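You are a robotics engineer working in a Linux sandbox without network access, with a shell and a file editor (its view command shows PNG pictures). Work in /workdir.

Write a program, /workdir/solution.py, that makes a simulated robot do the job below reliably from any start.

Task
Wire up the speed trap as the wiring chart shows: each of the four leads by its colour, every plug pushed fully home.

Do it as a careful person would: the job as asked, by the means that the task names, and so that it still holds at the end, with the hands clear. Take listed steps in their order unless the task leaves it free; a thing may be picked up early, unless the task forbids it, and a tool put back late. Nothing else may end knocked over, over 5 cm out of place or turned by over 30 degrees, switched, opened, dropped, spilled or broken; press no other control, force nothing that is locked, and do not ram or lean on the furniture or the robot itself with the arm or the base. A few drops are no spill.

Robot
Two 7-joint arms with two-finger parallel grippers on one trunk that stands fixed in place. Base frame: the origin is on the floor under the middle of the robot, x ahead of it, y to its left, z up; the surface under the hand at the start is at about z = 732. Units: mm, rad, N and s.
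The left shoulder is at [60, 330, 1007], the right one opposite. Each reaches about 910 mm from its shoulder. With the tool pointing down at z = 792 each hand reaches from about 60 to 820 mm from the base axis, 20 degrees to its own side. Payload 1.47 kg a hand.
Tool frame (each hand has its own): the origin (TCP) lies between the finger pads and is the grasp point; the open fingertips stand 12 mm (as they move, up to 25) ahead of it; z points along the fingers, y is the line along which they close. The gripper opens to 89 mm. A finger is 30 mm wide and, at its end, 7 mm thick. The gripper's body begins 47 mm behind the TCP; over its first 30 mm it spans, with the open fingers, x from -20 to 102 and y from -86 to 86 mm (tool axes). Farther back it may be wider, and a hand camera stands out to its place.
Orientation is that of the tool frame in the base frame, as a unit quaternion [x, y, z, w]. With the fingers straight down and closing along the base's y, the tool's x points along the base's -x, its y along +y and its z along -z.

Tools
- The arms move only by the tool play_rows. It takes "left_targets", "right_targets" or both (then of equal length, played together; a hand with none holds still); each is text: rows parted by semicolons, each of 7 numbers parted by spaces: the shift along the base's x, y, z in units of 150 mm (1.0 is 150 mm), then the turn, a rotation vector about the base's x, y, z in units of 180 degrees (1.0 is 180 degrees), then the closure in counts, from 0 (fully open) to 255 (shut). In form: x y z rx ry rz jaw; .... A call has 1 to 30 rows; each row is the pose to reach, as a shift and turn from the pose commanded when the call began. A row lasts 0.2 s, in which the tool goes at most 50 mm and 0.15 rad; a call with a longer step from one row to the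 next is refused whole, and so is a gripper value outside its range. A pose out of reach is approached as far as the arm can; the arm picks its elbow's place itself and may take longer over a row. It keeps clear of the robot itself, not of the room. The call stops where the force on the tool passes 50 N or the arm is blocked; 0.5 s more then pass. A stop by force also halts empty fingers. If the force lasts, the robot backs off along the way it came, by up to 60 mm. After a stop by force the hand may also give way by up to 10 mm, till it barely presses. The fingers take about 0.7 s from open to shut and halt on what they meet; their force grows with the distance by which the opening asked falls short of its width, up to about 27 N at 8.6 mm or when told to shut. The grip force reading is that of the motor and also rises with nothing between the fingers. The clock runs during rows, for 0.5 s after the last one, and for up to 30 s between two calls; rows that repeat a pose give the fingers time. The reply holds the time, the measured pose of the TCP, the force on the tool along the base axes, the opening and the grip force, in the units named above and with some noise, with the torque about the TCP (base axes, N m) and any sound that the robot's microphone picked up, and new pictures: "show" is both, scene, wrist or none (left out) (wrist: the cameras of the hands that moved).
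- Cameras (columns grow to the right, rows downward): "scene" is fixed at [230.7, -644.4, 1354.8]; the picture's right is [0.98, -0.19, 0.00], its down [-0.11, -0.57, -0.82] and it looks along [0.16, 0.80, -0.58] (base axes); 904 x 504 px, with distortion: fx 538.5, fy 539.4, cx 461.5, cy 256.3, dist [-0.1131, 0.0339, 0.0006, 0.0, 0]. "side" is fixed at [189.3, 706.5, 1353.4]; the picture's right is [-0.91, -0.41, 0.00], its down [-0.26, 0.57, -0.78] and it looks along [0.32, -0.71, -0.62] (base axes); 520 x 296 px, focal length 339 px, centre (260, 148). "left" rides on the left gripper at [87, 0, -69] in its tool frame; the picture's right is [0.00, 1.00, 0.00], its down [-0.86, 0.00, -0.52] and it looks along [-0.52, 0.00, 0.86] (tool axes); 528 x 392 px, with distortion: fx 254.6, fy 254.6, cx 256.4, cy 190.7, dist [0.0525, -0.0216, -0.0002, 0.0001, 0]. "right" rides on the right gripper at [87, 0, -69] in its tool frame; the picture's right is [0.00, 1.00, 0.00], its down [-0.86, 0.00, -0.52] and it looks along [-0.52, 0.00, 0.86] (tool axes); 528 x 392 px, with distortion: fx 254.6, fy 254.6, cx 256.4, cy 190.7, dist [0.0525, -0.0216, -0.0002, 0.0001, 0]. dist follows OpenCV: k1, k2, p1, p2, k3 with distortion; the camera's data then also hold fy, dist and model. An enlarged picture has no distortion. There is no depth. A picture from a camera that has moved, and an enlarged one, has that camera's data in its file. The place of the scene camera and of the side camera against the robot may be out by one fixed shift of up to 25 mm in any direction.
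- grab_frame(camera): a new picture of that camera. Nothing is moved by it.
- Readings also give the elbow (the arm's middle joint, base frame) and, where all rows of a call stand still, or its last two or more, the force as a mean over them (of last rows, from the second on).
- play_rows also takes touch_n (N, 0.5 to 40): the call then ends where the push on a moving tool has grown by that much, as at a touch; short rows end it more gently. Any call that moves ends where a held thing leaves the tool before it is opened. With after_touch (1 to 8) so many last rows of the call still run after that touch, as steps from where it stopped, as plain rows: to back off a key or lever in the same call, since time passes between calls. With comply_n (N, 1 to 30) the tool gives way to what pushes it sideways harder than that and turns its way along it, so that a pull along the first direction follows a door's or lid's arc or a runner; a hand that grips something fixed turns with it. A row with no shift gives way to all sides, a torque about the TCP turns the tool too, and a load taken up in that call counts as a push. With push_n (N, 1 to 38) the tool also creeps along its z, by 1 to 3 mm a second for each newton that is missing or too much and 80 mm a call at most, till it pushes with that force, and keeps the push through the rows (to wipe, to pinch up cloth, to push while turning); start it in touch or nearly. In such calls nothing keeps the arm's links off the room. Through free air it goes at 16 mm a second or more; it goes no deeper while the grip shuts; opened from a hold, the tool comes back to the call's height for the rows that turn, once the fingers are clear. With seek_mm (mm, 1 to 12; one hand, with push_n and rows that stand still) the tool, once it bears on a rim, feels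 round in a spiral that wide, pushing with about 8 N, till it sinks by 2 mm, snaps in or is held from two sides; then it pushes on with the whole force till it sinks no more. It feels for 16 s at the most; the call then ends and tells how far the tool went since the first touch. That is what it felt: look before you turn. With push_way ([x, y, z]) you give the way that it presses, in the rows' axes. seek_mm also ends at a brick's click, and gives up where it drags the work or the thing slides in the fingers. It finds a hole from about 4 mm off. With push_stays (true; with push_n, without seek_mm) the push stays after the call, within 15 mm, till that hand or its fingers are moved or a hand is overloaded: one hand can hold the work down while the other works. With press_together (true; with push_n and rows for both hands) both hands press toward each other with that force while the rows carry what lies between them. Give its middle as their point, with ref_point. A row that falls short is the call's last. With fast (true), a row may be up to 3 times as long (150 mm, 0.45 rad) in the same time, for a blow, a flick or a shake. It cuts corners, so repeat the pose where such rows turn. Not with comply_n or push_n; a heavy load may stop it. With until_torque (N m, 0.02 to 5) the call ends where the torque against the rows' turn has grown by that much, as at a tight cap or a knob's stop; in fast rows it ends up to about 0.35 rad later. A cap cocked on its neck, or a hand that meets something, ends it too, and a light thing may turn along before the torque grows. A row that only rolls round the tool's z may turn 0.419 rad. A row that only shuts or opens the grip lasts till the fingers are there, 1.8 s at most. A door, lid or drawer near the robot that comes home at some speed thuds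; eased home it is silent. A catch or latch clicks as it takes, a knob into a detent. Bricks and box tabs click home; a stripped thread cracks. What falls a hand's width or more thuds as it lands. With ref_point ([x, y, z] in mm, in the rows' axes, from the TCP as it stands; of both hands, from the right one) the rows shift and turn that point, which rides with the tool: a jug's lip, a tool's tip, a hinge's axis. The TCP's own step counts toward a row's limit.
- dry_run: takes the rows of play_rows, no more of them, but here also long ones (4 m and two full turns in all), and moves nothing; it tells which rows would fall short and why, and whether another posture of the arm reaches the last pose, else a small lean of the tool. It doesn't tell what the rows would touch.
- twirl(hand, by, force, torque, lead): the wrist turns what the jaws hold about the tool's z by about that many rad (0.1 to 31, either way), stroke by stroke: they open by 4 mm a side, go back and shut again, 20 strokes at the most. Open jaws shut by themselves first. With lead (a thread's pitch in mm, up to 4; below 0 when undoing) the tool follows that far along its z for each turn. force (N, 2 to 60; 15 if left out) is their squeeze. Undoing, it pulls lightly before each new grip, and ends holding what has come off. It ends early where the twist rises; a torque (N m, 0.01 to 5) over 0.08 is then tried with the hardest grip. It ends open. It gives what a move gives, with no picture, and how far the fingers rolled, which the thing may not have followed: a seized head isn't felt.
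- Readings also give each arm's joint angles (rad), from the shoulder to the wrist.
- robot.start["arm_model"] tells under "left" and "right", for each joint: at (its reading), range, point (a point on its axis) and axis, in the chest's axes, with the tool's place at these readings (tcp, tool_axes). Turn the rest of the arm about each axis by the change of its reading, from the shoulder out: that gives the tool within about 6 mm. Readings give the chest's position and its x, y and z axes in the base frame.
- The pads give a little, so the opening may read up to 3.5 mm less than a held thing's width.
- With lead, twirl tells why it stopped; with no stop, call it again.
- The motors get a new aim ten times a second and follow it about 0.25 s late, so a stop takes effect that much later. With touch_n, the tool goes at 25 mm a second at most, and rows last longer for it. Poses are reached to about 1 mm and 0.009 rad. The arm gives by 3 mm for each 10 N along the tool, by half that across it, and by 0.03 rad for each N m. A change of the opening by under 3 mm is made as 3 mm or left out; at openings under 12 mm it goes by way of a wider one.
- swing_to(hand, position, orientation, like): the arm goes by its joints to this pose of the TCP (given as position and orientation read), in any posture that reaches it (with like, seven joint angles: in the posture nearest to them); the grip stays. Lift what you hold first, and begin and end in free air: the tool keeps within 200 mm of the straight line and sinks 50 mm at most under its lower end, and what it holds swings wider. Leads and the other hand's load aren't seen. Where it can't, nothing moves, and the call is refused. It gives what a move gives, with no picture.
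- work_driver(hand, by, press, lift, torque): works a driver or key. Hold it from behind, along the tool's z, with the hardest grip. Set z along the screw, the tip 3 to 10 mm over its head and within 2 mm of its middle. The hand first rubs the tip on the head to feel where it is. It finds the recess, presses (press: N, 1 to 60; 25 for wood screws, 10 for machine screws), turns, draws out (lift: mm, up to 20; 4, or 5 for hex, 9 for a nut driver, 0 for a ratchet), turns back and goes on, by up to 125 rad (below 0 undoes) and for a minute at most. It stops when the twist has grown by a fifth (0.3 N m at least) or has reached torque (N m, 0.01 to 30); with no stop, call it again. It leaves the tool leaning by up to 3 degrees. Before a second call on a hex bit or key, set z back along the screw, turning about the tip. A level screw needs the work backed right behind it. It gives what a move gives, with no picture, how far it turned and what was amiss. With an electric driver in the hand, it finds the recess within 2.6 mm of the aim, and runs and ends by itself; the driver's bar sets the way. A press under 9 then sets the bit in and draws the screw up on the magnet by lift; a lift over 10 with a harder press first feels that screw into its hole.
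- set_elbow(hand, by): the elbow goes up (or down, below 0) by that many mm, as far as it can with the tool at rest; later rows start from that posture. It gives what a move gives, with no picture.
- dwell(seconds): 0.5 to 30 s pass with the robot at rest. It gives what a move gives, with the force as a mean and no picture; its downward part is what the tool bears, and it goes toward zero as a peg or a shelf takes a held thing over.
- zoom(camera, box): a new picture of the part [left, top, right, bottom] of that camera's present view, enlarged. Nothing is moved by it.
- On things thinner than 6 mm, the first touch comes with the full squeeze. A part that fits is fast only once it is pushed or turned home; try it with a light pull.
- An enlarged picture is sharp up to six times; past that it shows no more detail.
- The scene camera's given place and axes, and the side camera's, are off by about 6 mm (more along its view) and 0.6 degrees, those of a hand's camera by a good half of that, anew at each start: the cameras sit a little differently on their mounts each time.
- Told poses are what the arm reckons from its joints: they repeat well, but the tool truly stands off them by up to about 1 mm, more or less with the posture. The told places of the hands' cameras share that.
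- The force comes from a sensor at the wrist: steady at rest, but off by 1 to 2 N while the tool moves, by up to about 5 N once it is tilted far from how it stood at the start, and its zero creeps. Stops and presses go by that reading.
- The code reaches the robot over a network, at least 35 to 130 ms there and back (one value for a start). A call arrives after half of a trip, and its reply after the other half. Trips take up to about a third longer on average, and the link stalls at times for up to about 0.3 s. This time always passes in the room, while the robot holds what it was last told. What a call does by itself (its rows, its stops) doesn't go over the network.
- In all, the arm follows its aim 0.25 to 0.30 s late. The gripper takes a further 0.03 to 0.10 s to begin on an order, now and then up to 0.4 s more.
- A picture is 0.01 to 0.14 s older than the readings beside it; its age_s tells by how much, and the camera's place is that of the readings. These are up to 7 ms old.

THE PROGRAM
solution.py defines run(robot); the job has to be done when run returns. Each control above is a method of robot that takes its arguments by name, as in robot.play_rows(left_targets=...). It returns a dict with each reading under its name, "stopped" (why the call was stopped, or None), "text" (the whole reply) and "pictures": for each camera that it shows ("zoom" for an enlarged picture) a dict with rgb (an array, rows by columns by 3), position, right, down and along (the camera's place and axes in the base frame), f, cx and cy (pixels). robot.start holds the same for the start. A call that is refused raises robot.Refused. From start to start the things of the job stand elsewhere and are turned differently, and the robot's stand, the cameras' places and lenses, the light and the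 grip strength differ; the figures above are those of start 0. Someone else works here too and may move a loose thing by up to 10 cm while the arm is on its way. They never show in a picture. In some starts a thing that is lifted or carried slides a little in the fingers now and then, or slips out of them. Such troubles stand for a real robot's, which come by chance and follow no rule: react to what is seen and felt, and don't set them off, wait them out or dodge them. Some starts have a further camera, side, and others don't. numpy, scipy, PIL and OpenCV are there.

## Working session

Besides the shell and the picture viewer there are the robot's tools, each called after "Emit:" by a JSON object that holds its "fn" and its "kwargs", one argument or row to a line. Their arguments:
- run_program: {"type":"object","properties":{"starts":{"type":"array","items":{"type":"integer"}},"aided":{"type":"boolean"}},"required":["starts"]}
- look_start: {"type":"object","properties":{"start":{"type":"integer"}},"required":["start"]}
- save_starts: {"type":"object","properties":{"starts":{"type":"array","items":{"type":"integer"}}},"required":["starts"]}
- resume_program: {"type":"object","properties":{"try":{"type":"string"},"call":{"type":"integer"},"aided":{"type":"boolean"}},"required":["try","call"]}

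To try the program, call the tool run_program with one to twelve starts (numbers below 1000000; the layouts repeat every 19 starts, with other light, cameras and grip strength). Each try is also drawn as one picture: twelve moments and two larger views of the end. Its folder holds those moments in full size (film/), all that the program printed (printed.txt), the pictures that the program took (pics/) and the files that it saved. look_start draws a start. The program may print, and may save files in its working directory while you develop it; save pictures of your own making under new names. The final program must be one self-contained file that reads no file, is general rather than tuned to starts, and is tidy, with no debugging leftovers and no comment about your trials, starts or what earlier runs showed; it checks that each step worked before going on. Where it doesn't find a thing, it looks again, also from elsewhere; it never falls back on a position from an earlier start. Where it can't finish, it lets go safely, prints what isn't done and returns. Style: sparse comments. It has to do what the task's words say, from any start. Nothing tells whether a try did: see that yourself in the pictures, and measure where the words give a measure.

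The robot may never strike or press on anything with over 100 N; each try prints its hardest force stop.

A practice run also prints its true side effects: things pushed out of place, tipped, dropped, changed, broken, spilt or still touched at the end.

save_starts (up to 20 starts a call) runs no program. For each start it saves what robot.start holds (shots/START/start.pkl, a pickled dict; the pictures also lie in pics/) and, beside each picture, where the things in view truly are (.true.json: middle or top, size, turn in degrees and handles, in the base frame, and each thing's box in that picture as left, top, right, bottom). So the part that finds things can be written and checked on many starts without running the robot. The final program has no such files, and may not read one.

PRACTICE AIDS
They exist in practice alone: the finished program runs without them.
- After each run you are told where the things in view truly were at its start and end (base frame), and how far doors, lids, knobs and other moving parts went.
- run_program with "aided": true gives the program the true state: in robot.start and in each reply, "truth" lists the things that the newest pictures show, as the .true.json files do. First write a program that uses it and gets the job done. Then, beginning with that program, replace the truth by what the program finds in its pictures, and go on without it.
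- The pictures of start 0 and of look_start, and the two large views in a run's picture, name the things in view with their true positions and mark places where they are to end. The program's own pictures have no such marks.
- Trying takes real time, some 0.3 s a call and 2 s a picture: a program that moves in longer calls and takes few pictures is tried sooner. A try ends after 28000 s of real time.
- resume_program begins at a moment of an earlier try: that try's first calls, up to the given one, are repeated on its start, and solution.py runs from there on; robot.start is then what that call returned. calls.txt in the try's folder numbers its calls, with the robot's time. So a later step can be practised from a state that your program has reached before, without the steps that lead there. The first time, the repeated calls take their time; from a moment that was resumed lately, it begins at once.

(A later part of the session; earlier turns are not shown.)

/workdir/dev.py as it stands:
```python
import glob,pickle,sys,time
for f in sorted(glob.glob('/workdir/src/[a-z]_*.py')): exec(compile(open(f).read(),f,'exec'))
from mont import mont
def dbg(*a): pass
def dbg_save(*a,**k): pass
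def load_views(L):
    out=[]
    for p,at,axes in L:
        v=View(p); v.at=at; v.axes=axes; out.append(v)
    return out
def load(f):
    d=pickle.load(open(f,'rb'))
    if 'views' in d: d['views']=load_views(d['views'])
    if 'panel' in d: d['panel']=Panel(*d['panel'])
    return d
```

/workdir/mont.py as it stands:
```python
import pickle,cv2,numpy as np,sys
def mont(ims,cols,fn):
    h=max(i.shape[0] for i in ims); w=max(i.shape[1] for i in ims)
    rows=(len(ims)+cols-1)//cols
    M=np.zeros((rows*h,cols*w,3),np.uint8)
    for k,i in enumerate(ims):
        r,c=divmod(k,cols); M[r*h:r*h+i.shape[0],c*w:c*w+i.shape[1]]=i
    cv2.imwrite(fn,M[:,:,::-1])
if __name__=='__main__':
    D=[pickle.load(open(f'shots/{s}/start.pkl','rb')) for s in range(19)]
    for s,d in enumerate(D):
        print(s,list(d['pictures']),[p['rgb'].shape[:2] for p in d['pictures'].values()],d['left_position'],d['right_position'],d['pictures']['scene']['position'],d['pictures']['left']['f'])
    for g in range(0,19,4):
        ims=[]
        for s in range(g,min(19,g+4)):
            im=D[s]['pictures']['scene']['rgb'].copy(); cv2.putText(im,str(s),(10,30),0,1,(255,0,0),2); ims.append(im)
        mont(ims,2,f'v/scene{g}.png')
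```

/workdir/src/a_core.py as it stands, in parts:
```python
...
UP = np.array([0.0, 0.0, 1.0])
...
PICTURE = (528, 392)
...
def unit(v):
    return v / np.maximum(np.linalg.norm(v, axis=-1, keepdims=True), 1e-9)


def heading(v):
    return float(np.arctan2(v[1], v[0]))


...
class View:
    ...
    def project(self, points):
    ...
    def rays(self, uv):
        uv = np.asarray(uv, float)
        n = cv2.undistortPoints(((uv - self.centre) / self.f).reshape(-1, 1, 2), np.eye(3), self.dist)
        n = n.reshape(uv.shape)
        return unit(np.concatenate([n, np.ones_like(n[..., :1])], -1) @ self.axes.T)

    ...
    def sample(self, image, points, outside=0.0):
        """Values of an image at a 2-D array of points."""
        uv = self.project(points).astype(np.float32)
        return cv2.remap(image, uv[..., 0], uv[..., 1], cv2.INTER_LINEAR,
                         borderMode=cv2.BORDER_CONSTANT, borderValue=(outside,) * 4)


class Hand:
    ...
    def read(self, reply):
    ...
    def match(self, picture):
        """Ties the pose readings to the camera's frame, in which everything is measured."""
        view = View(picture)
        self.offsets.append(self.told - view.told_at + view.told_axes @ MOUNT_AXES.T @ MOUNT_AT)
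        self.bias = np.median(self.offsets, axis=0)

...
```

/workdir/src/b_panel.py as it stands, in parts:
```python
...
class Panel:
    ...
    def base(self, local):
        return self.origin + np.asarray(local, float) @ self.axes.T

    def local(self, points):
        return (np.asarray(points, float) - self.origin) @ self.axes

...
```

View /workdir/v/a.png

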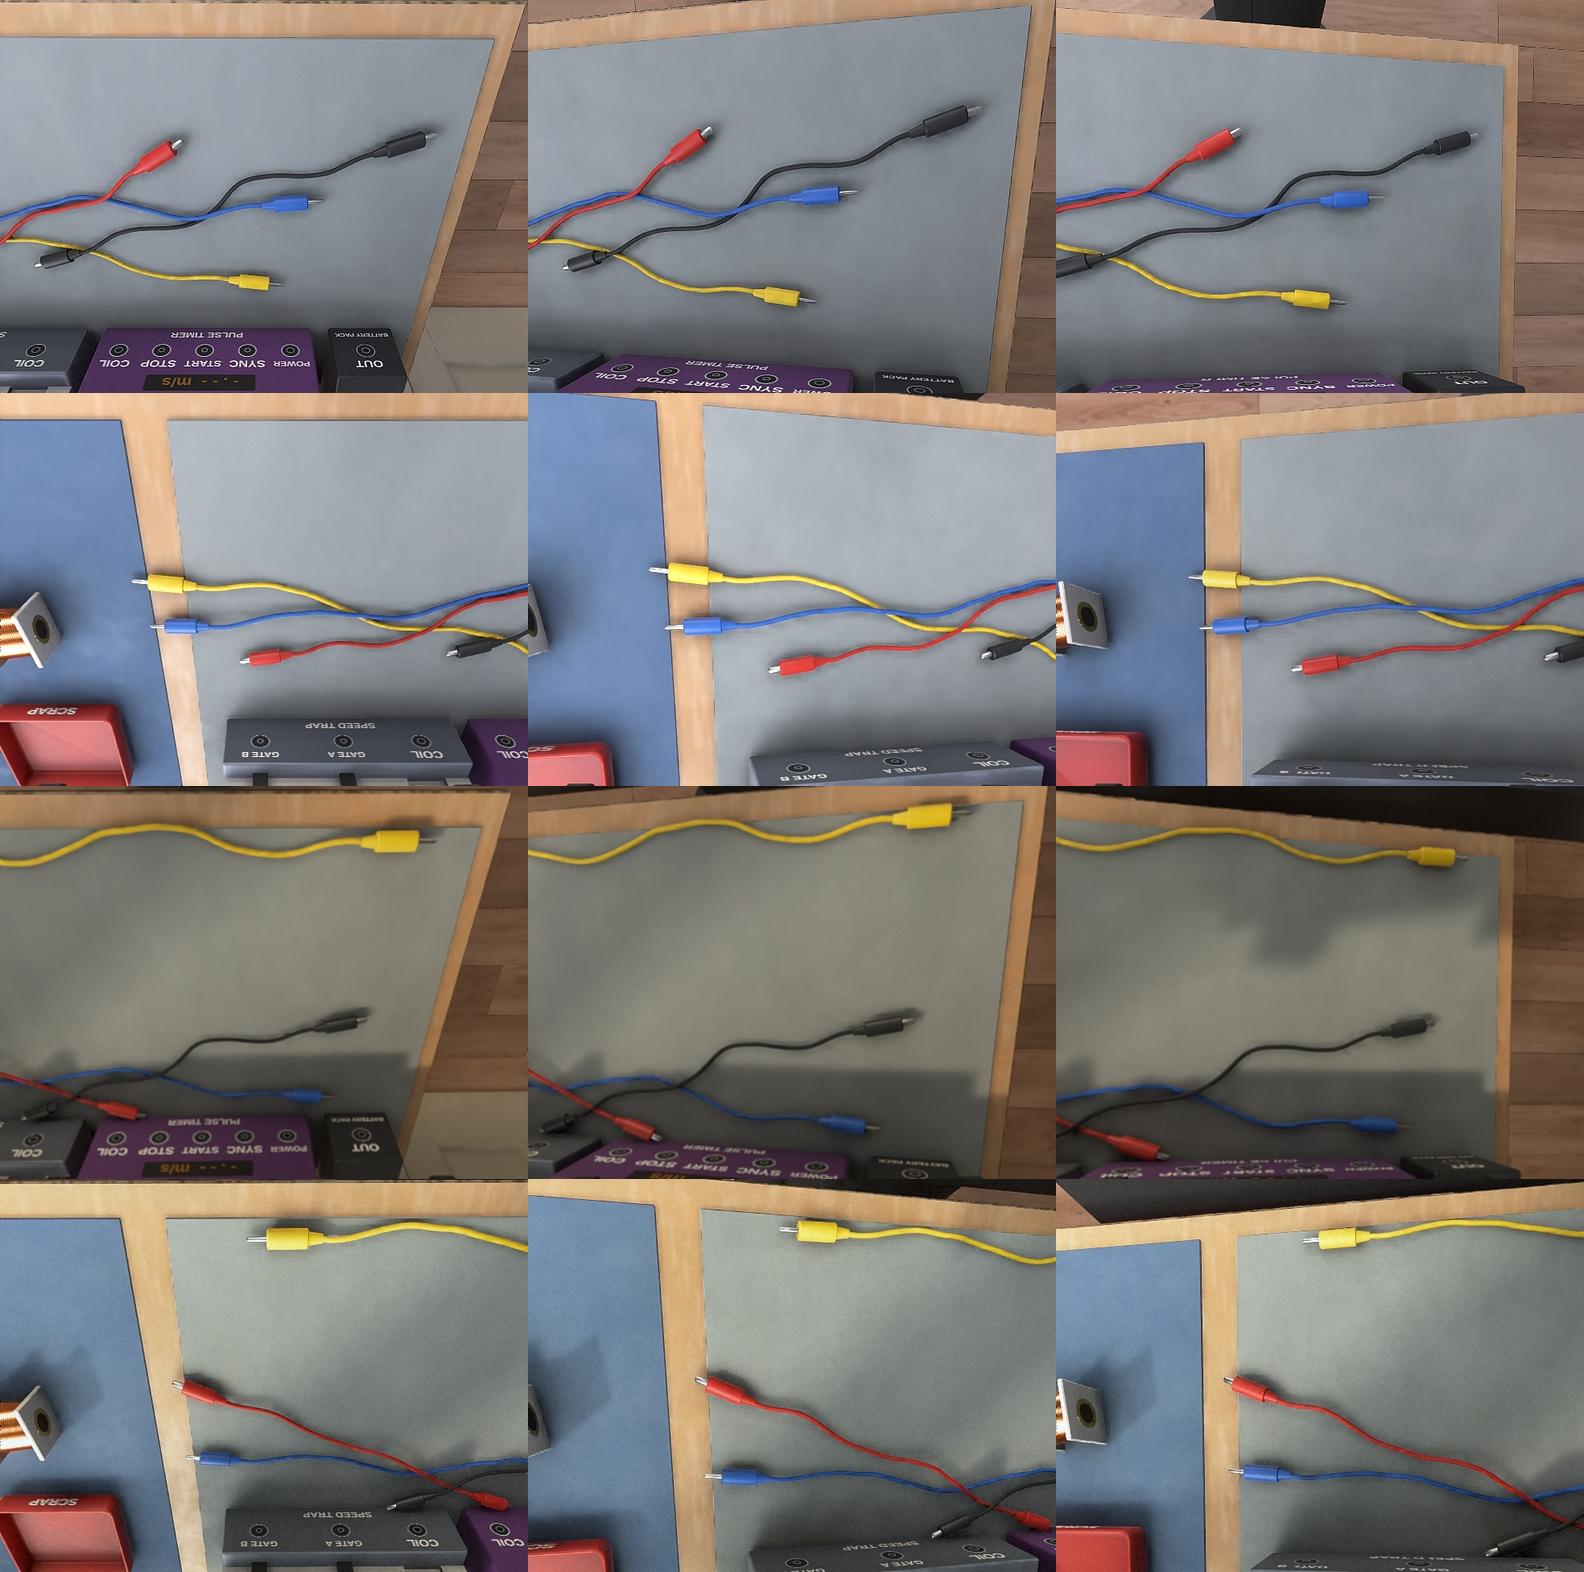

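```bash
cd /workdir; cat > src/c_leads.py <<'E'


COLOURS = ("black", "red", "blue", "yellow")
PIN = {"black": 10.0, "red": 10.0, "blue": 14.0, "yellow": 14.0}
BODY, RADIUS, TAIL = 26.0, 6.0, 38.0  # lengths count back from the plug's shoulder
CABLE_RADIUS = 2.0

# The units as boxes in the panel's frame: x from, x to, y from, y to, top.
UNITS = np.array([[0, 100, 124, 192, 71], [0, 122, -107, 107, 96], [0, 72, -356, -125, 67],
                  [8, 64, -352, -130, 118]], float)
FIELD = (-300, 0, -560, 250)
CELL = 2.0
LEVELS = np.arange(2.0, 72.0, 3.0)


def ramp(x, low, high):
    return np.clip((x - low) / (high - low), 0, 1)


def colour_scores(view, panel, distance):
    """For each pixel, how much it looks like a lead of each colour; and which pixels show a unit."""
    rgb = cv2.GaussianBlur(view.rgb.astype(np.float32), (0, 0), 0.6)
    units = np.zeros(rgb.shape[:2], np.uint8)
    for x0, x1, y0, y1, top in UNITS:
        corners = panel.base([[x, y, z] for x in (x0, x1) for y in (y0, y1) for z in (0, top)])
        c = (corners - view.at) @ view.axes
        uv = c[:, :2] / np.maximum(c[:, 2:], 10) * view.f + view.centre
        cv2.fillConvexPoly(units, cv2.convexHull(np.round(uv).astype(np.int32)), 1)
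    size = int(24 * view.f[0] / distance) | 1
    shrink = max(1, size // 25)
    disc = cv2.getStructuringElement(cv2.MORPH_ELLIPSE, ((size // shrink) | 1,) * 2)

    def excess(x):
        small = cv2.resize(cv2.GaussianBlur(x, (0, 0), 0.7 * shrink), None, fx=1 / shrink, fy=1 / shrink)
        return x - cv2.resize(cv2.morphologyEx(small, cv2.MORPH_OPEN, disc), x.shape[::-1])

    r, g, b = np.log(rgb + 10).transpose(2, 0, 1)
    grey = np.log(rgb.max(-1) + 10)
    red = ramp(r - g, 0.3, 0.7) * ramp(r - 2 * g + b, 0.05, 0.35) * ramp(r - b, 0.2, 0.5)
    yellow = ramp(2 * g - b - r, 0.2, 0.65) * ramp(r - b, 0.2, 0.5)
    blue = ramp(excess(b - r), 0.12, 0.5) * ramp(b - r, 0.25, 0.6) * ramp(g - r, 0.05, 0.25)
    chroma = np.maximum(np.maximum(r, g), b) - np.minimum(np.minimum(r, g), b)
    dark = -np.where(units > 0, np.percentile(grey, 30), grey).astype(np.float32)
    black = ramp(excess(dark), 0.15, 0.5) * (1 - ramp(chroma, 0.25, 0.45)) * (1 - units)
    return np.dstack([black, red, blue, yellow]).astype(np.float32), units > 0


class Plug:
    """A plug by its shoulder (where the pin begins) and the way that the pin points."""

    def __init__(self, colour, shoulder, way, score=0.0):
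        self.colour, self.shoulder, self.way, self.score = colour, np.array(shoulder, float), unit(way), score

    def point(self, s):
        return self.shoulder + np.multiply.outer(s, self.way)

    def outline(self, eye):
        """Points on the silhouette as seen from eye, and their outward normals."""
        sight = unit(self.point(-13.0) - eye)
        across = unit(np.cross(self.way, sight))
        away = np.cross(across, self.way)
        body, taper = np.linspace(-BODY + 2, -2, 9), np.linspace(-TAIL + 1.5, -BODY - 3.5, 4)
        radii = np.r_[np.full(9, RADIUS), np.interp(taper, [-TAIL, -BODY], [2.9, 4.4])]
        middle = self.point(np.r_[body, taper])
        points = [middle + side * radii[:, None] * across for side in (1, -1)]
        normals = [np.tile(side * across, (13, 1)) for side in (1, -1)]
        forward = unit(self.way - sight * (self.way @ sight))
        lean = np.sign(self.way @ sight) * np.sign(away @ sight)
        for s, end, offsets in ((-0.2, 1, (-4.6, -3.8, 3.8, 4.6)), (-BODY + 0.2, -1, (-5.1, 5.1))):
            y = np.array(offsets)[:, None]
            rim = y * across - end * lean * np.sqrt(5.8 ** 2 - y ** 2) * away
            tangent = np.cross(self.way, rim)
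            normal = unit(np.cross(tangent, sight))
            points.append(self.point(s) + rim)
            normals.append(normal * np.sign(normal @ forward * end)[:, None])
        return np.vstack(points), np.vstack(normals)


class Seen:
    """Several views with their colour scores."""

    def __init__(self, views, panel):
        self.views, self.panel = views, panel
        self.scores, self.hidden = zip(*(
            colour_scores(v, panel, (v.at[2] - panel.origin[2]) / max(0.5, -v.rays(np.array(PICTURE) / 2)[2]))
            for v in views))

    def layer(self, k, colour):
        layer = self.scores[k][..., COLOURS.index(colour)]
        return np.where(self.hidden[k], np.nan, layer) if colour == "black" else np.ascontiguousarray(layer)

    def volume(self):
        """Colour scores of the cells over the table (level, x, y, colour), as all views that see them agree."""
        shape = int((FIELD[1] - FIELD[0]) / CELL), int((FIELD[3] - FIELD[2]) / CELL)
        total = np.zeros((len(LEVELS), *shape, 4), np.float32)
        count = np.zeros_like(total)
        for view, score, hidden in zip(self.views, self.scores, self.hidden):
            valid = np.ones_like(score)
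            valid[hidden, 0] = 0
            covered = np.maximum(score, 0.3 * score[..., 1:].max(-1, keepdims=True))
            evidence = np.log(covered + 0.03) * valid
            lens = np.array([[view.f[0], 0, view.centre[0]], [0, view.f[1], view.centre[1]], [0, 0, 1]])
            for i, z in enumerate(LEVELS):
                corner = self.panel.base([FIELD[0], FIELD[2], z]) - view.at
                plane = lens @ view.axes.T @ np.c_[self.panel.axes[:, [1, 0]] * CELL, corner]
                for into, image in ((total, evidence), (count, valid)):
                    into[i] += cv2.warpPerspective(image, plane, shape[::-1],
                                                   flags=cv2.INTER_LINEAR | cv2.WARP_INVERSE_MAP)
        return np.exp(total / np.maximum(count, 0.1)) * ramp(count, 1.0, 2.0)

    def likeness(self, colour, shoulders, ways):
        """How well plugs at these poses match the pictures: about 1 for a clear match."""
        stations = np.array([(s, y) for s in (-3, -8, -13, -18, -23) for y in (-4.2, 0, 4.2)]
                            + [(-29, -2), (-29, 2), (-33, 0), (-36, 0), (-41, 0)]
                            + [(s, y) for s in (-3, -10, -17, -24) for y in (-8.2, 8.2)]
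                            + [(s, y) for s in (-32, -36) for y in (-6.2, 6.2)]
                            + [(s, y) for s in (5, 8) for y in (-4.5, 0, 4.5)])
        weights = np.r_[[0.65 / 15] * 15, [0.35 / 5] * 5, [-0.45 / 8] * 8, [-0.2 / 4] * 4, [-0.35 / 6] * 6]
        values = []
        for k, view in enumerate(self.views):
            across = unit(np.cross(ways, shoulders - view.at))
            points = (shoulders[:, None] + stations[None, :, :1] * ways[:, None]
                      + stations[None, :, 1:] * across[:, None])
            values.append(view.sample(self.layer(k, colour), points, np.nan))
        values = np.array(values)
        known = np.isfinite(values)
        mean = np.where(known, values, 0).sum(0) / np.maximum(known.sum(0), 1)
        return mean @ weights

    def refine(self, plug, reach=3.0, level=None):
        """Fits a plug to its edges in the views; level, if given, is the height at which it probably lies."""
        steps = np.linspace(-1, 1, 41)
        for span in (reach, reach, reach * 0.6, reach * 0.4):
            rows, targets, weights = [], [], []
            side = unit(np.cross(UP, plug.way))
            lift = np.cross(plug.way, side)
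            middle = plug.point(-13.0)
            for k, view in enumerate(self.views):
                points, normals = plug.outline(view.at)
                profile = view.sample(self.layer(k, plug.colour),
                                      points[:, None] + span * steps[None, :, None] * normals[:, None], np.nan)
                known = np.isfinite(profile).all(1)
                fall = -ndi.gaussian_filter1d(np.nan_to_num(profile), 10 * 0.6 / span, axis=1, order=1) * 20 / span
                best = (fall * (1 - 0.3 * steps ** 2)).argmax(1)
                strength = fall[np.arange(len(best)), best] * known * (best > 0) * (best < 40)
                arm = (points - middle) @ plug.way
                rows.append(np.c_[normals, arm * (normals @ side), arm * (normals @ lift)])
                targets.append(span * steps[best])
                weights.append(ramp(strength, 0.08, 0.3))
            rows, targets, weights = np.vstack(rows), np.concatenate(targets), np.concatenate(weights)
            rows = np.c_[rows, np.ones(len(rows))]
            prior = np.diag([0.05, 0.05, 0.3, 1.0, 4.0, 2.0])
            wish = np.array([0, 0, 0 if level is None else 0.3 * (level - middle[2]), 0, -4.0 * plug.way[2], 0])
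            w = weights
            for _ in range(4):
                x = np.linalg.lstsq(np.vstack([rows * w[:, None], prior]), np.r_[targets * w, wish], rcond=None)[0]
                w = weights / np.hypot(1, (targets - rows @ x) / 0.4)
            way = unit(plug.way + x[3] * side + x[4] * lift)
            plug = Plug(plug.colour, middle + x[:3] + 13 * way, way)
        plug.score = float(self.likeness(plug.colour, plug.shoulder[None], plug.way[None])[0])
        return plug

    def search(self, colour, around, spread, yaws, heights=(0.0,)):
        """The best matching level plug with its middle near a point."""
        grid = np.arange(-spread, spread + 0.1, 2.0)
        x, y, z, yaw = (a.ravel() for a in np.meshgrid(grid, grid, heights, yaws))
        ways = np.c_[np.cos(yaw), np.sin(yaw), 0 * yaw]
        shoulders = around + np.c_[x, y, z] + 13 * ways
        scores = np.concatenate([self.likeness(colour, shoulders[i:i + 20000], ways[i:i + 20000])
                                 for i in range(0, len(ways), 20000)])
        best = scores.argmax()
        return Plug(colour, shoulders[best], ways[best], float(scores[best]))


def cell_points(panel, level, i, j):
    return panel.base(np.stack([FIELD[0] + i * CELL, FIELD[2] + j * CELL, LEVELS[level]], -1))


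def find_plugs(seen, volume, colour):
    """Plug-shaped things of a colour, best first."""
    thick = ndi.gaussian_filter(volume, (1.0, 2.0, 2.0), mode="nearest")
    flat = thick.max(0)
    peaks = np.argwhere((flat == ndi.maximum_filter(flat, 7)) & (flat > 0.25))
    plugs = []
    for i, j in sorted(peaks, key=lambda p: -flat[tuple(p)])[:14]:
        around = cell_points(seen.panel, thick[:, i, j].argmax(), i, j)
        around[2] = max(around[2], seen.panel.origin[2] + RADIUS)
        plug = seen.search(colour, around, 6, np.radians(np.arange(0, 360, 10)))
        if plug.score > 0.3:
            plugs.append(seen.refine(plug))
    kept = []
    for plug in sorted(plugs, key=lambda p: -p.score):
        if plug.score > 0.4 and all(np.linalg.norm(plug.point(-13.0) - p.point(-13.0)) > 11.5 for p in kept):
            kept.append(plug)
    return kept


class Tracer:
    """Cheapest ways along the cells of one colour."""

    def __init__(self, volume, panel):
        self.volume, self.panel = volume, panel
        self.flat = ndi.gaussian_filter(volume.max(0), 0.6)
        cost = 1 + 14 * (1 - ramp(self.flat, 0.05, 0.8)) ** 2
        index = np.arange(cost.size).reshape(cost.shape)
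        pairs = [(index[:-1], index[1:], 1), (index[:, :-1], index[:, 1:], 1),
                 (index[:-1, :-1], index[1:, 1:], 1.414), (index[:-1, 1:], index[1:, :-1], 1.414)]
        a, b = (np.concatenate([p[k].ravel() for p in pairs]) for k in (0, 1))
        length = np.concatenate([np.full(p[0].size, p[2] * CELL) for p in pairs])
        self.graph = coo_matrix((length * (cost.flat[a] + cost.flat[b]) / 2, (a, b)), (cost.size,) * 2).tocsr()

    def node(self, point):
        x, y, _ = self.panel.local(point)
        cell = np.round([(x - FIELD[0]) / CELL, (y - FIELD[2]) / CELL]).astype(int)
        return np.ravel_multi_index(cell, self.flat.shape, mode="clip")

    def trace(self, start, end=None):
        """Points every 4 mm along the cable from start, and how clearly each is seen. With no end, as far as it goes."""
        cost, before = dijkstra(self.graph, False, self.node(start), return_predecessors=True)
        if end is None:
            gain = np.zeros(cost.size)
            for n in np.argsort(cost)[1:np.count_nonzero(cost < 1200)]:
                gain[n] = gain[before[n]] + self.flat.flat[n] - 0.4
            nodes = [int(gain.argmax())]
        else:
            nodes = [self.node(end)]
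        while before[nodes[-1]] >= 0:
            nodes.append(before[nodes[-1]])
        i, j = np.unravel_index(nodes[::-1], self.flat.shape)
        column = self.volume[:, i, j].T - 0.002 * LEVELS
        jump = 0.06 * np.subtract.outer(*[np.arange(len(LEVELS))] * 2) ** 2
        value, back = -0.01 * (LEVELS - self.panel.local(start)[2]) ** 2, []
        for here in column:
            options = value[None] - 4 * jump
            back.append(options.argmax(1))
            value = options.max(1) + here
        levels = [int(value.argmax())]
        for b in back[:0:-1]:
            levels.append(b[levels[-1]])
        points = cell_points(self.panel, np.array(levels[::-1]), i, j)
        points = ndi.gaussian_filter1d(points, 1.5, axis=0, mode="nearest")
        run = np.r_[0, np.cumsum(np.linalg.norm(np.diff(points, axis=0), axis=1))]
        at = np.linspace(0, run[-1], max(2, int(round(run[-1] / 4)) + 1))
        return np.stack([np.interp(at, run, p) for p in points.T], -1), np.interp(at, run, self.flat[i, j])
E
cat >> dev.py <<'E'
BGR={'black':(255,255,255),'red':(255,0,255),'blue':(0,255,255),'yellow':(0,255,0)}
def draw_plug(im,view,p,col=None):
    pts,n=p.outline(view.at)
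    for u in view.project(pts): cv2.circle(im,(int(round(u[0]*8)),int(round(u[1]*8))),6,col or BGR[p.colour],-1,shift=3)
    cv2.circle(im,tuple(int(round(x)) for x in view.project(p.point(PIN[p.colour]))),2,(255,128,0),-1)
def scoreim(sc):
    return (np.clip(sc@np.array([[.8,.8,.8],[1,0,0],[0,.4,1],[1,1,0]]),0,1)*255).astype(np.uint8)
E
cat > t3.py <<'E'
exec(open('dev.py').read())
ims=[]
for s in (1,2,16,17):
    d=load(f'runs/007_start{s}/d001_survey.pkl'); t=time.time()
    seen=Seen(d['views'],d['panel']); V=seen.volume(); print(time.time()-t)
    top=cv2.resize(scoreim(V.max(0)),None,fx=2,fy=2)
    for k,c in enumerate(COLOURS):
        P=find_plugs(seen,V[...,k],c)
        print(s,c,[(np.round(p.point(-14.),1).tolist(),round(np.degrees(heading(p.way))),round(p.way[2],2),round(p.score,2)) for p in P])
        tr=Tracer(V[...,k],d['panel']); pts,q=tr.trace(P[0].point(-TAIL),P[1].point(-TAIL))
        print('   len',len(pts)*4,'q',q.mean().round(2),'z',np.round(pts[::6,2]-d['panel'].origin[2]).astype(int))
        for x,y,z in d['panel'].local(pts): cv2.circle(top,(int(y-FIELD[2]),int(x-FIELD[0])),1,(0,255,0),-1)
    print(time.time()-t)
    ims.append(top)
mont(ims,2,'v/a.png')
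E
python3 t3.py
```

```text
2.1870834827423096
1 black [([394.1, 254.1, 737.9], 83, np.float64(0.03), 0.87), ([353.9, -54.2, 736.2], -99, np.float64(-0.1), 0.66), ([365.3, 30.0, 732.9], -114, np.float64(0.03), 0.57), ([337.0, -243.6, 738.1], -111, np.float64(0.03), 0.55), ([463.1, -251.9, 737.3], -102, np.float64(-0.01), 0.44)]
   len 276 q 0.88 z [5 5 2 2 2 2 2 2 2 2 5 8]
1 red [([328.2, -268.8, 737.6], -93, np.float64(-0.03), 1.0), ([337.5, 43.3, 738.5], 91, np.float64(-0.01), 1.0), ([455.5, -404.1, 736.8], 83, np.float64(0.03), 0.64), ([326.3, -207.5, 736.1], 98, np.float64(-0.08), 0.45), ([337.6, -173.4, 735.9], -92, np.float64(-0.09), 0.41), ([455.2, -420.0, 737.0], -84, np.float64(0.04), 0.4), ([341.9, -35.1, 735.0], 72, np.float64(0.01), 0.4)]
   len 272 q 0.79 z [5 2 2 2 2 2 2 2 2 2 2 5]
1 blue [([409.0, 113.0, 738.8], 91, np.float64(0.02), 1.0), ([417.0, -355.7, 738.2], -89, np.float64(0.01), 0.91), ([425.1, -161.3, 736.6], 82, np.float64(-0.04), 0.44)]
   len 432 q 0.77 z [5 5 5 4 2 3 3 2 2 2 2 2 2 2 2 2 3 6]
1 yellow [([330.0, 192.9, 738.6], 100, np.float64(0.0), 1.0), ([344.2, -254.4, 737.9], -100, np.float64(-0.0), 0.99), ([349.5, -168.7, 733.4], -108, np.float64(-0.0), 0.44), ([347.2, 46.2, 734.5], -101, np.float64(-0.02), 0.43)]
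   len 420 q 0.75 z [8 5 5 2 2 2 2 2 2 2 3 2 2 2 2 2 4 5]
7.192442893981934
2.1526920795440674
2 black [([334.0, 137.5, 738.2], 108, np.float64(0.0), 0.85), ([435.9, -155.3, 735.9], -77, np.float64(0.05), 0.72), ([381.1, 1.8, 734.2], -40, np.float64(-0.01), 0.5), ([523.5, 88.7, 769.9], 167, np.float64(0.0), 0.49), ([518.8, -355.7, 738.3], -90, np.float64(0.01), 0.43), ([393.2, -299.3, 737.6], 99, np.float64(0.03), 0.4)]
   len 272 q 0.85 z [5 5 2 2 2 2 2 3 2 2 2 2]
2 red [([344.5, -52.1, 738.3], 120, np.float64(0.0), 1.0), ([444.8, -341.7, 738.6], -81, np.float64(0.0), 1.0), ([515.2, -495.8, 739.2], -174, np.float64(0.18), 0.62), ([432.9, -244.8, 738.4], -72, np.float64(0.01), 0.46), ([416.1, -196.9, 738.2], 114, np.float64(-0.03), 0.42), ([428.6, -274.9, 735.7], -96, np.float64(-0.03), 0.4)]
   len 268 q 0.76 z [5 5 5 2 2 2 5 8 6 2 5 8]
2 blue [([382.1, 52.5, 738.4], 95, np.float64(0.01), 1.0), ([414.0, -413.3, 737.9], -88, np.float64(-0.05), 0.97), ([406.8, -224.1, 737.5], 86, np.float64(-0.01), 0.46), ([381.9, -85.6, 733.6], -110, np.float64(-0.06), 0.46), ([378.5, -138.8, 732.5], 111, np.float64(-0.09), 0.44), ([397.7, -293.9, 737.0], 97, np.float64(-0.02), 0.42), ([406.8, -244.7, 738.2], -85, np.float64(0.03), 0.41), ([398.5, -318.1, 737.4], -91, np.float64(-0.01), 0.4)]
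   len 428 q 0.78 z [5 5 5 5 2 2 2 2 2 2 3 5 5 5 5 5 8 8]
2 yellow [([461.0, 21.6, 738.7], 84, np.float64(0.03), 1.0), ([376.7, -422.1, 735.5], -95, np.float64(0.01), 0.95), ([382.8, -385.2, 736.5], 77, np.float64(0.03), 0.48), ([416.3, -240.9, 735.4], -94, np.float64(0.03), 0.45), ([390.1, -287.3, 735.8], 74, np.float64(0.04), 0.43), ([460.9, -54.5, 737.2], -83, np.float64(-0.03), 0.42), ([375.9, -356.6, 735.4], -98, np.float64(-0.05), 0.41)]
   len 416 q 0.72 z [5 5 5 2 3 5 5 5 5 5 2 5 3 2 2 2 2 5]
8.7644202709198
1.2960236072540283
16 black [([537.4, 100.9, 737.6], 79, np.float64(0.01), 0.67), ([523.0, 14.5, 734.3], -109, np.float64(0.02), 0.67), ([480.2, -200.5, 735.7], -101, np.float64(-0.11), 0.62), ([531.9, 37.5, 736.2], 77, np.float64(0.05), 0.52), ([499.3, -370.2, 739.4], 87, np.float64(0.16), 0.48)]
   len 40 q 0.93 z [2 2]
16 red [([492.7, -73.9, 738.1], 97, np.float64(-0.04), 1.0), ([507.4, -381.2, 737.8], -93, np.float64(-0.01), 0.95), ([566.0, -499.5, 735.7], -169, np.float64(-0.03), 0.65)]
   len 268 q 0.73 z [8 8 3 5 3 5 6 5 2 2 3 5]
16 blue [([537.7, 22.6, 738.2], 83, np.float64(0.03), 1.0), ([471.2, -438.5, 738.0], -98, np.float64(-0.01), 0.88), ([510.7, -249.5, 736.1], 73, np.float64(0.02), 0.5), ([473.6, -363.4, 735.0], 96, np.float64(-0.05), 0.45), ([482.7, -314.4, 733.8], -117, np.float64(-0.01), 0.43), ([536.6, -56.2, 735.8], -84, np.float64(0.01), 0.41), ([532.7, -75.6, 736.6], 62, np.float64(-0.0), 0.4)]
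   len 432 q 0.69 z [5 2 2 2 2 2 4 2 5 5 2 2 2 2 2 2 2 5]
16 yellow [([330.6, 42.8, 738.0], 93, np.float64(0.0), 1.0), ([343.7, -36.2, 736.4], -75, np.float64(-0.05), 0.44), ([326.7, -108.3, 735.1], -108, np.float64(0.0), 0.44), ([353.3, -390.2, 738.2], 77, np.float64(-0.01), 0.42), ([343.5, -57.8, 734.6], -88, np.float64(-0.02), 0.4)]
   len 36 q 0.87 z [5 5]
7.442368268966675
1.7398731708526611
17 black [([443.7, -473.8, 734.3], -100, np.float64(0.05), 0.71), ([363.1, 199.8, 737.0], 101, np.float64(0.02), 0.69), ([461.0, -35.3, 742.2], 55, np.float64(0.04), 0.64), ([339.4, -279.5, 735.1], 53, np.float64(-0.04), 0.6), ([399.5, -266.6, 736.5], 81, np.float64(0.05), 0.57), ([443.6, -96.2, 802.4], 115, np.float64(-0.03), 0.51), ([438.3, -41.9, 797.2], -70, np.float64(0.01), 0.45)]
   len 736 q 0.66 z [ 5  5  5  3  2  2  2  5  6  8  5  5  2  4 22 41 60 59 50 31 29 16  4  5
  2  2  2  2  2  2  2]
17 red [([338.8, -296.5, 739.2], -112, np.float64(-0.01), 0.97), ([458.5, -12.0, 739.8], 70, np.float64(0.07), 0.91), ([479.0, -372.9, 803.0], -12, np.float64(-0.0), 0.59), ([398.2, -132.5, 742.0], -118, np.float64(-0.03), 0.44), ([437.4, -72.3, 736.7], 53, np.float64(-0.07), 0.44), ([388.5, -188.0, 736.9], -104, np.float64(-0.04), 0.43)]
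   len 268 q 0.84 z [ 8  8  8  5  5  6 11 14  9  5  5  8]
17 blue [([442.7, 175.3, 738.1], 86, np.float64(0.03), 1.0), ([405.9, -287.3, 738.8], -94, np.float64(-0.02), 0.98), ([411.6, -249.9, 739.7], 77, np.float64(-0.02), 0.47)]
   len 432 q 0.78 z [5 5 5 2 2 2 2 3 5 2 2 5 5 2 2 2 2 8]
17 yellow [([222.3, 222.1, 737.4], 90, np.float64(0.02), 1.0), ([226.6, -226.5, 738.9], -90, np.float64(-0.01), 0.95), ([232.4, 146.9, 735.2], -74, np.float64(-0.01), 0.47), ([230.8, 116.9, 733.5], -92, np.float64(-0.03), 0.46), ([237.4, -55.2, 732.7], 73, np.float64(-0.11), 0.45), ([237.5, -35.8, 733.5], -75, np.float64(0.0), 0.45), ([213.5, 71.0, 734.8], -107, np.float64(-0.0), 0.44)]
   len 412 q 0.87 z [5 2 2 2 2 2 2 2 2 2 2 5 5 5 5 5 5 8]
7.495080471038818
```

View /workdir/v/a.png

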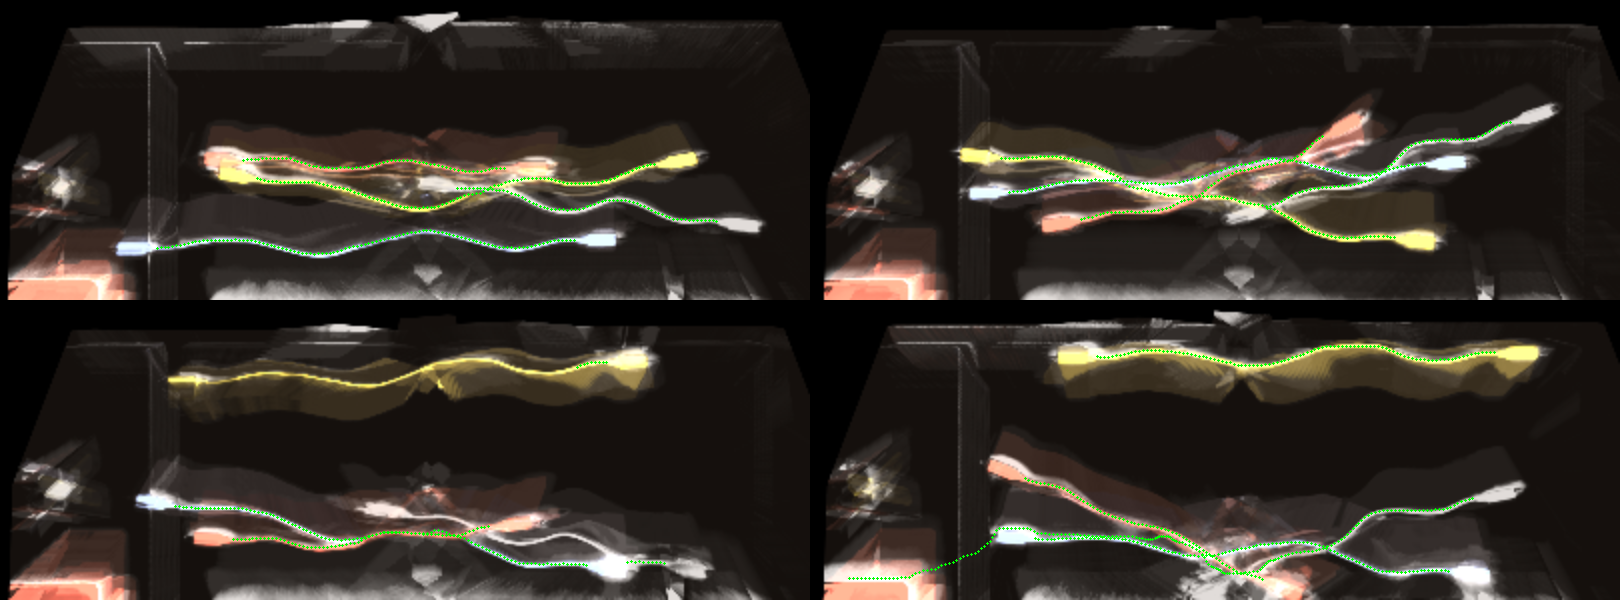

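```bash
cd /workdir && ls && cat src/a_core.py
```

```text
base.py
camlib.py
dev.py
e1.py
e2.py
e3.py
e4.py
e5.py
mont.py
pics
runs
shots
sock.py
solution.py
src
start0
t1.py
t2.py
t3.py
v
"""Wires up the speed trap: finds sockets and leads with the hand cameras, frees and plugs in each end."""
import cv2
import numpy as np
from scipy import ndimage as ndi
from scipy.optimize import least_squares
from scipy.sparse import coo_matrix
from scipy.sparse.csgraph import dijkstra
from scipy.spatial import cKDTree
from scipy.spatial.transform import Rotation

UP = np.array([0.0, 0.0, 1.0])
DOWN = np.diag([-1.0, 1.0, -1.0])
SURFACE = 732.0

# The hand camera in the tool frame, as built.
MOUNT_AT = np.array([86.7, 0.0, -69.5])
MOUNT_AXES = np.array([[0.0, -0.8558, -0.5173], [1.0, 0.0, 0.0], [0.0, -0.5173, 0.8558]])
PICTURE = (528, 392)
TIPS = 25.0  # nearly shut fingertips, ahead of the TCP


def turn(vector):
    return Rotation.from_rotvec(vector).as_matrix()


def rx(angle):
    return turn([angle, 0, 0])


def ry(angle):
    return turn([0, angle, 0])


def rz(angle):
    return turn([0, 0, angle])


def unit(v):
    return v / np.maximum(np.linalg.norm(v, axis=-1, keepdims=True), 1e-9)


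def heading(v):
    return float(np.arctan2(v[1], v[0]))


def wrap(angle):
    return (angle + np.pi) % (2 * np.pi) - np.pi


def counts(opening):
    """Closure count for an opening in mm."""
    return int(round(np.interp(opening, [0, 6, 12, 18.9, 26.1, 36.9, 54, 88.8],
                               [255, 240, 220, 200, 180, 150, 100, 0])))


class View:
    """A picture with its camera; fix is a shift and a turn of the camera in its own axes."""

    def __init__(self, picture, fix=np.zeros(6)):
        self.picture = picture
        self.rgb = picture["rgb"]
        u, _, v = np.linalg.svd(np.array([picture[k] for k in ("right", "down", "along")], float).T)
        self.told_axes = u @ v
        self.told_at = np.array(picture["position"], float)
        self.at = self.told_at + self.told_axes @ fix[:3]
        self.axes = self.told_axes @ turn(fix[3:])
        self.f = np.array([picture["f"], picture.get("fy", picture["f"])], float)
        self.centre = np.array([picture["cx"], picture["cy"]], float)
        self.dist = np.array(picture.get("dist", np.zeros(5)), float)

    def project(self, points):
        c = (np.asarray(points, float) - self.at) @ self.axes
        depth = np.maximum(c[..., 2], 1e-3)
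        x, y = c[..., 0] / depth, c[..., 1] / depth
        r = x * x + y * y
        if self.dist.any():
            k1, k2, p1, p2, k3 = self.dist
            g = 1 + r * (k1 + r * (k2 + r * k3))
            x, y = x * g + 2 * p1 * x * y + p2 * (r + 2 * x * x), y * g + p1 * (r + 2 * y * y) + 2 * p2 * x * y
        uv = np.stack([x, y], -1) * self.f + self.centre
        return np.where((r > 2.2)[..., None], -1e4, uv)

    def rays(self, uv):
        uv = np.asarray(uv, float)
        n = cv2.undistortPoints(((uv - self.centre) / self.f).reshape(-1, 1, 2), np.eye(3), self.dist)
        n = n.reshape(uv.shape)
        return unit(np.concatenate([n, np.ones_like(n[..., :1])], -1) @ self.axes.T)

    def on_level(self, uv, z):
        d = self.rays(uv)
        return self.at + d * ((z - self.at[2]) / np.minimum(d[..., 2], -1e-3))[..., None]

    def sample(self, image, points, outside=0.0):
        """Values of an image at a 2-D array of points."""
        uv = self.project(points).astype(np.float32)
        return cv2.remap(image, uv[..., 0], uv[..., 1], cv2.INTER_LINEAR,
                         borderMode=cv2.BORDER_CONSTANT, borderValue=(outside,) * 4)


class Hand:
    def __init__(self, robot, name):
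        self.robot, self.name = robot, name
        self.side = 1 if name == "left" else -1
        self.jaw = 0
        self.fix = np.zeros(6)
        self.lens = robot.start["pictures"][name]
        self.offsets = []
        self.bias = np.zeros(3)
        self.read(robot.start)
        self.match(self.lens)

    def read(self, reply):
        get = lambda key: reply[f"{self.name}_{key}"]
        self.told = np.array(get("position"), float)
        self.axes = Rotation.from_quat(get("orientation")).as_matrix()
        self.force = np.array(reply.get(f"{self.name}_mean force", get("contact_force")), float)
        self.opening = float(get("gripper_width"))
        self.squeeze = float(get("finger_force"))
        self.joints = np.array(get("joint angles"), float)

    @property
    def at(self):
        return self.told - self.bias

    def match(self, picture):
        """Ties the pose readings to the camera's frame, in which everything is measured."""
        view = View(picture)
        self.offsets.append(self.told - view.told_at + view.told_axes @ MOUNT_AXES.T @ MOUNT_AT)
        self.bias = np.median(self.offsets, axis=0)

    def look(self):
        picture = self.robot.grab_frame(camera=self.name)["pictures"][self.name]
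        self.match(picture)
        return View(picture, self.fix)

    def zoom(self, box):
        picture = self.robot.zoom(camera=self.name, box=[int(round(b)) for b in box])["pictures"]["zoom"]
        return View(picture, self.fix)

    def camera(self):
        """The camera as it stands now, with no picture."""
        right, down, along = (self.axes @ MOUNT_AXES).T
        return View({**self.lens, "position": self.at + self.axes @ MOUNT_AT,
                     "right": right, "down": down, "along": along}, self.fix)

    def zoom_on(self, point, times):
        half = np.array(PICTURE) / times / 2
        uv = np.clip(self.camera().project(point), half, np.array(PICTURE) - half)
        return self.zoom(np.r_[uv - half, uv + half])

    def rows(self, poses, jaw):
        return ";".join(
            " ".join(f"{v:.6f}" for v in np.r_[(at - self.at) / 150,
                                                Rotation.from_matrix(axes @ self.axes.T).as_rotvec() / np.pi])
            + f" {jaw}" for at, axes in poses)

    def near(self, at, axes, mm=4.0, rad=0.03):
        return np.linalg.norm(at - self.at) < mm and angle_between(axes, self.axes) < rad

    def go(self, at=None, axes=None, **options):
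        return move({self: (self.at if at is None else at, self.axes if axes is None else axes)}, **options)


def angle_between(a, b):
    return Rotation.from_matrix(a @ b.T).magnitude()


def between(a, b, share):
    """The pose that share of the way from a to b."""
    spin = Rotation.from_matrix(b[1] @ a[1].T).as_rotvec()
    return a[0] + share * (b[0] - a[0]), turn(share * spin) @ a[1]


def move(goals, step=45.0, spin=0.14, hold=0, opening=None, **options):
    """Moves one or both hands straight to their poses and returns the last reply."""
    starts = {h: (h.at, h.axes) for h in goals}
    n = max(1, *(int(np.ceil(max(np.linalg.norm(at - h.at) / step, angle_between(axes, h.axes) / spin)))
                 for h, (at, axes) in goals.items()))
    shares = [min(k / n, 1.0) for k in range(1, n + hold + 1)]
    for first in range(0, len(shares), 28):
        targets = {}
        for h, goal in goals.items():
            if opening is not None:
                h.jaw = counts(opening)
            poses = [between(starts[h], goal, s) for s in shares[first:first + 28]]
            targets[f"{h.name}_targets"] = h.rows(poses, h.jaw)
        reply = next(iter(goals)).robot.play_rows(**targets, **options)
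        for h in goals:
            h.read(reply)
            dbg_move(h, goals[h], reply)  #DBG
        if reply["stopped"]:
            break
    return reply


def aim(target, distance, axes, row=150):
    """The tool pose with these axes whose camera sees the target at that distance and picture row."""
    ray = axes @ MOUNT_AXES @ unit(np.array([0.0, (row - 191) / 255, 1.0]))
    return target - distance * ray - axes @ MOUNT_AT, axes
```

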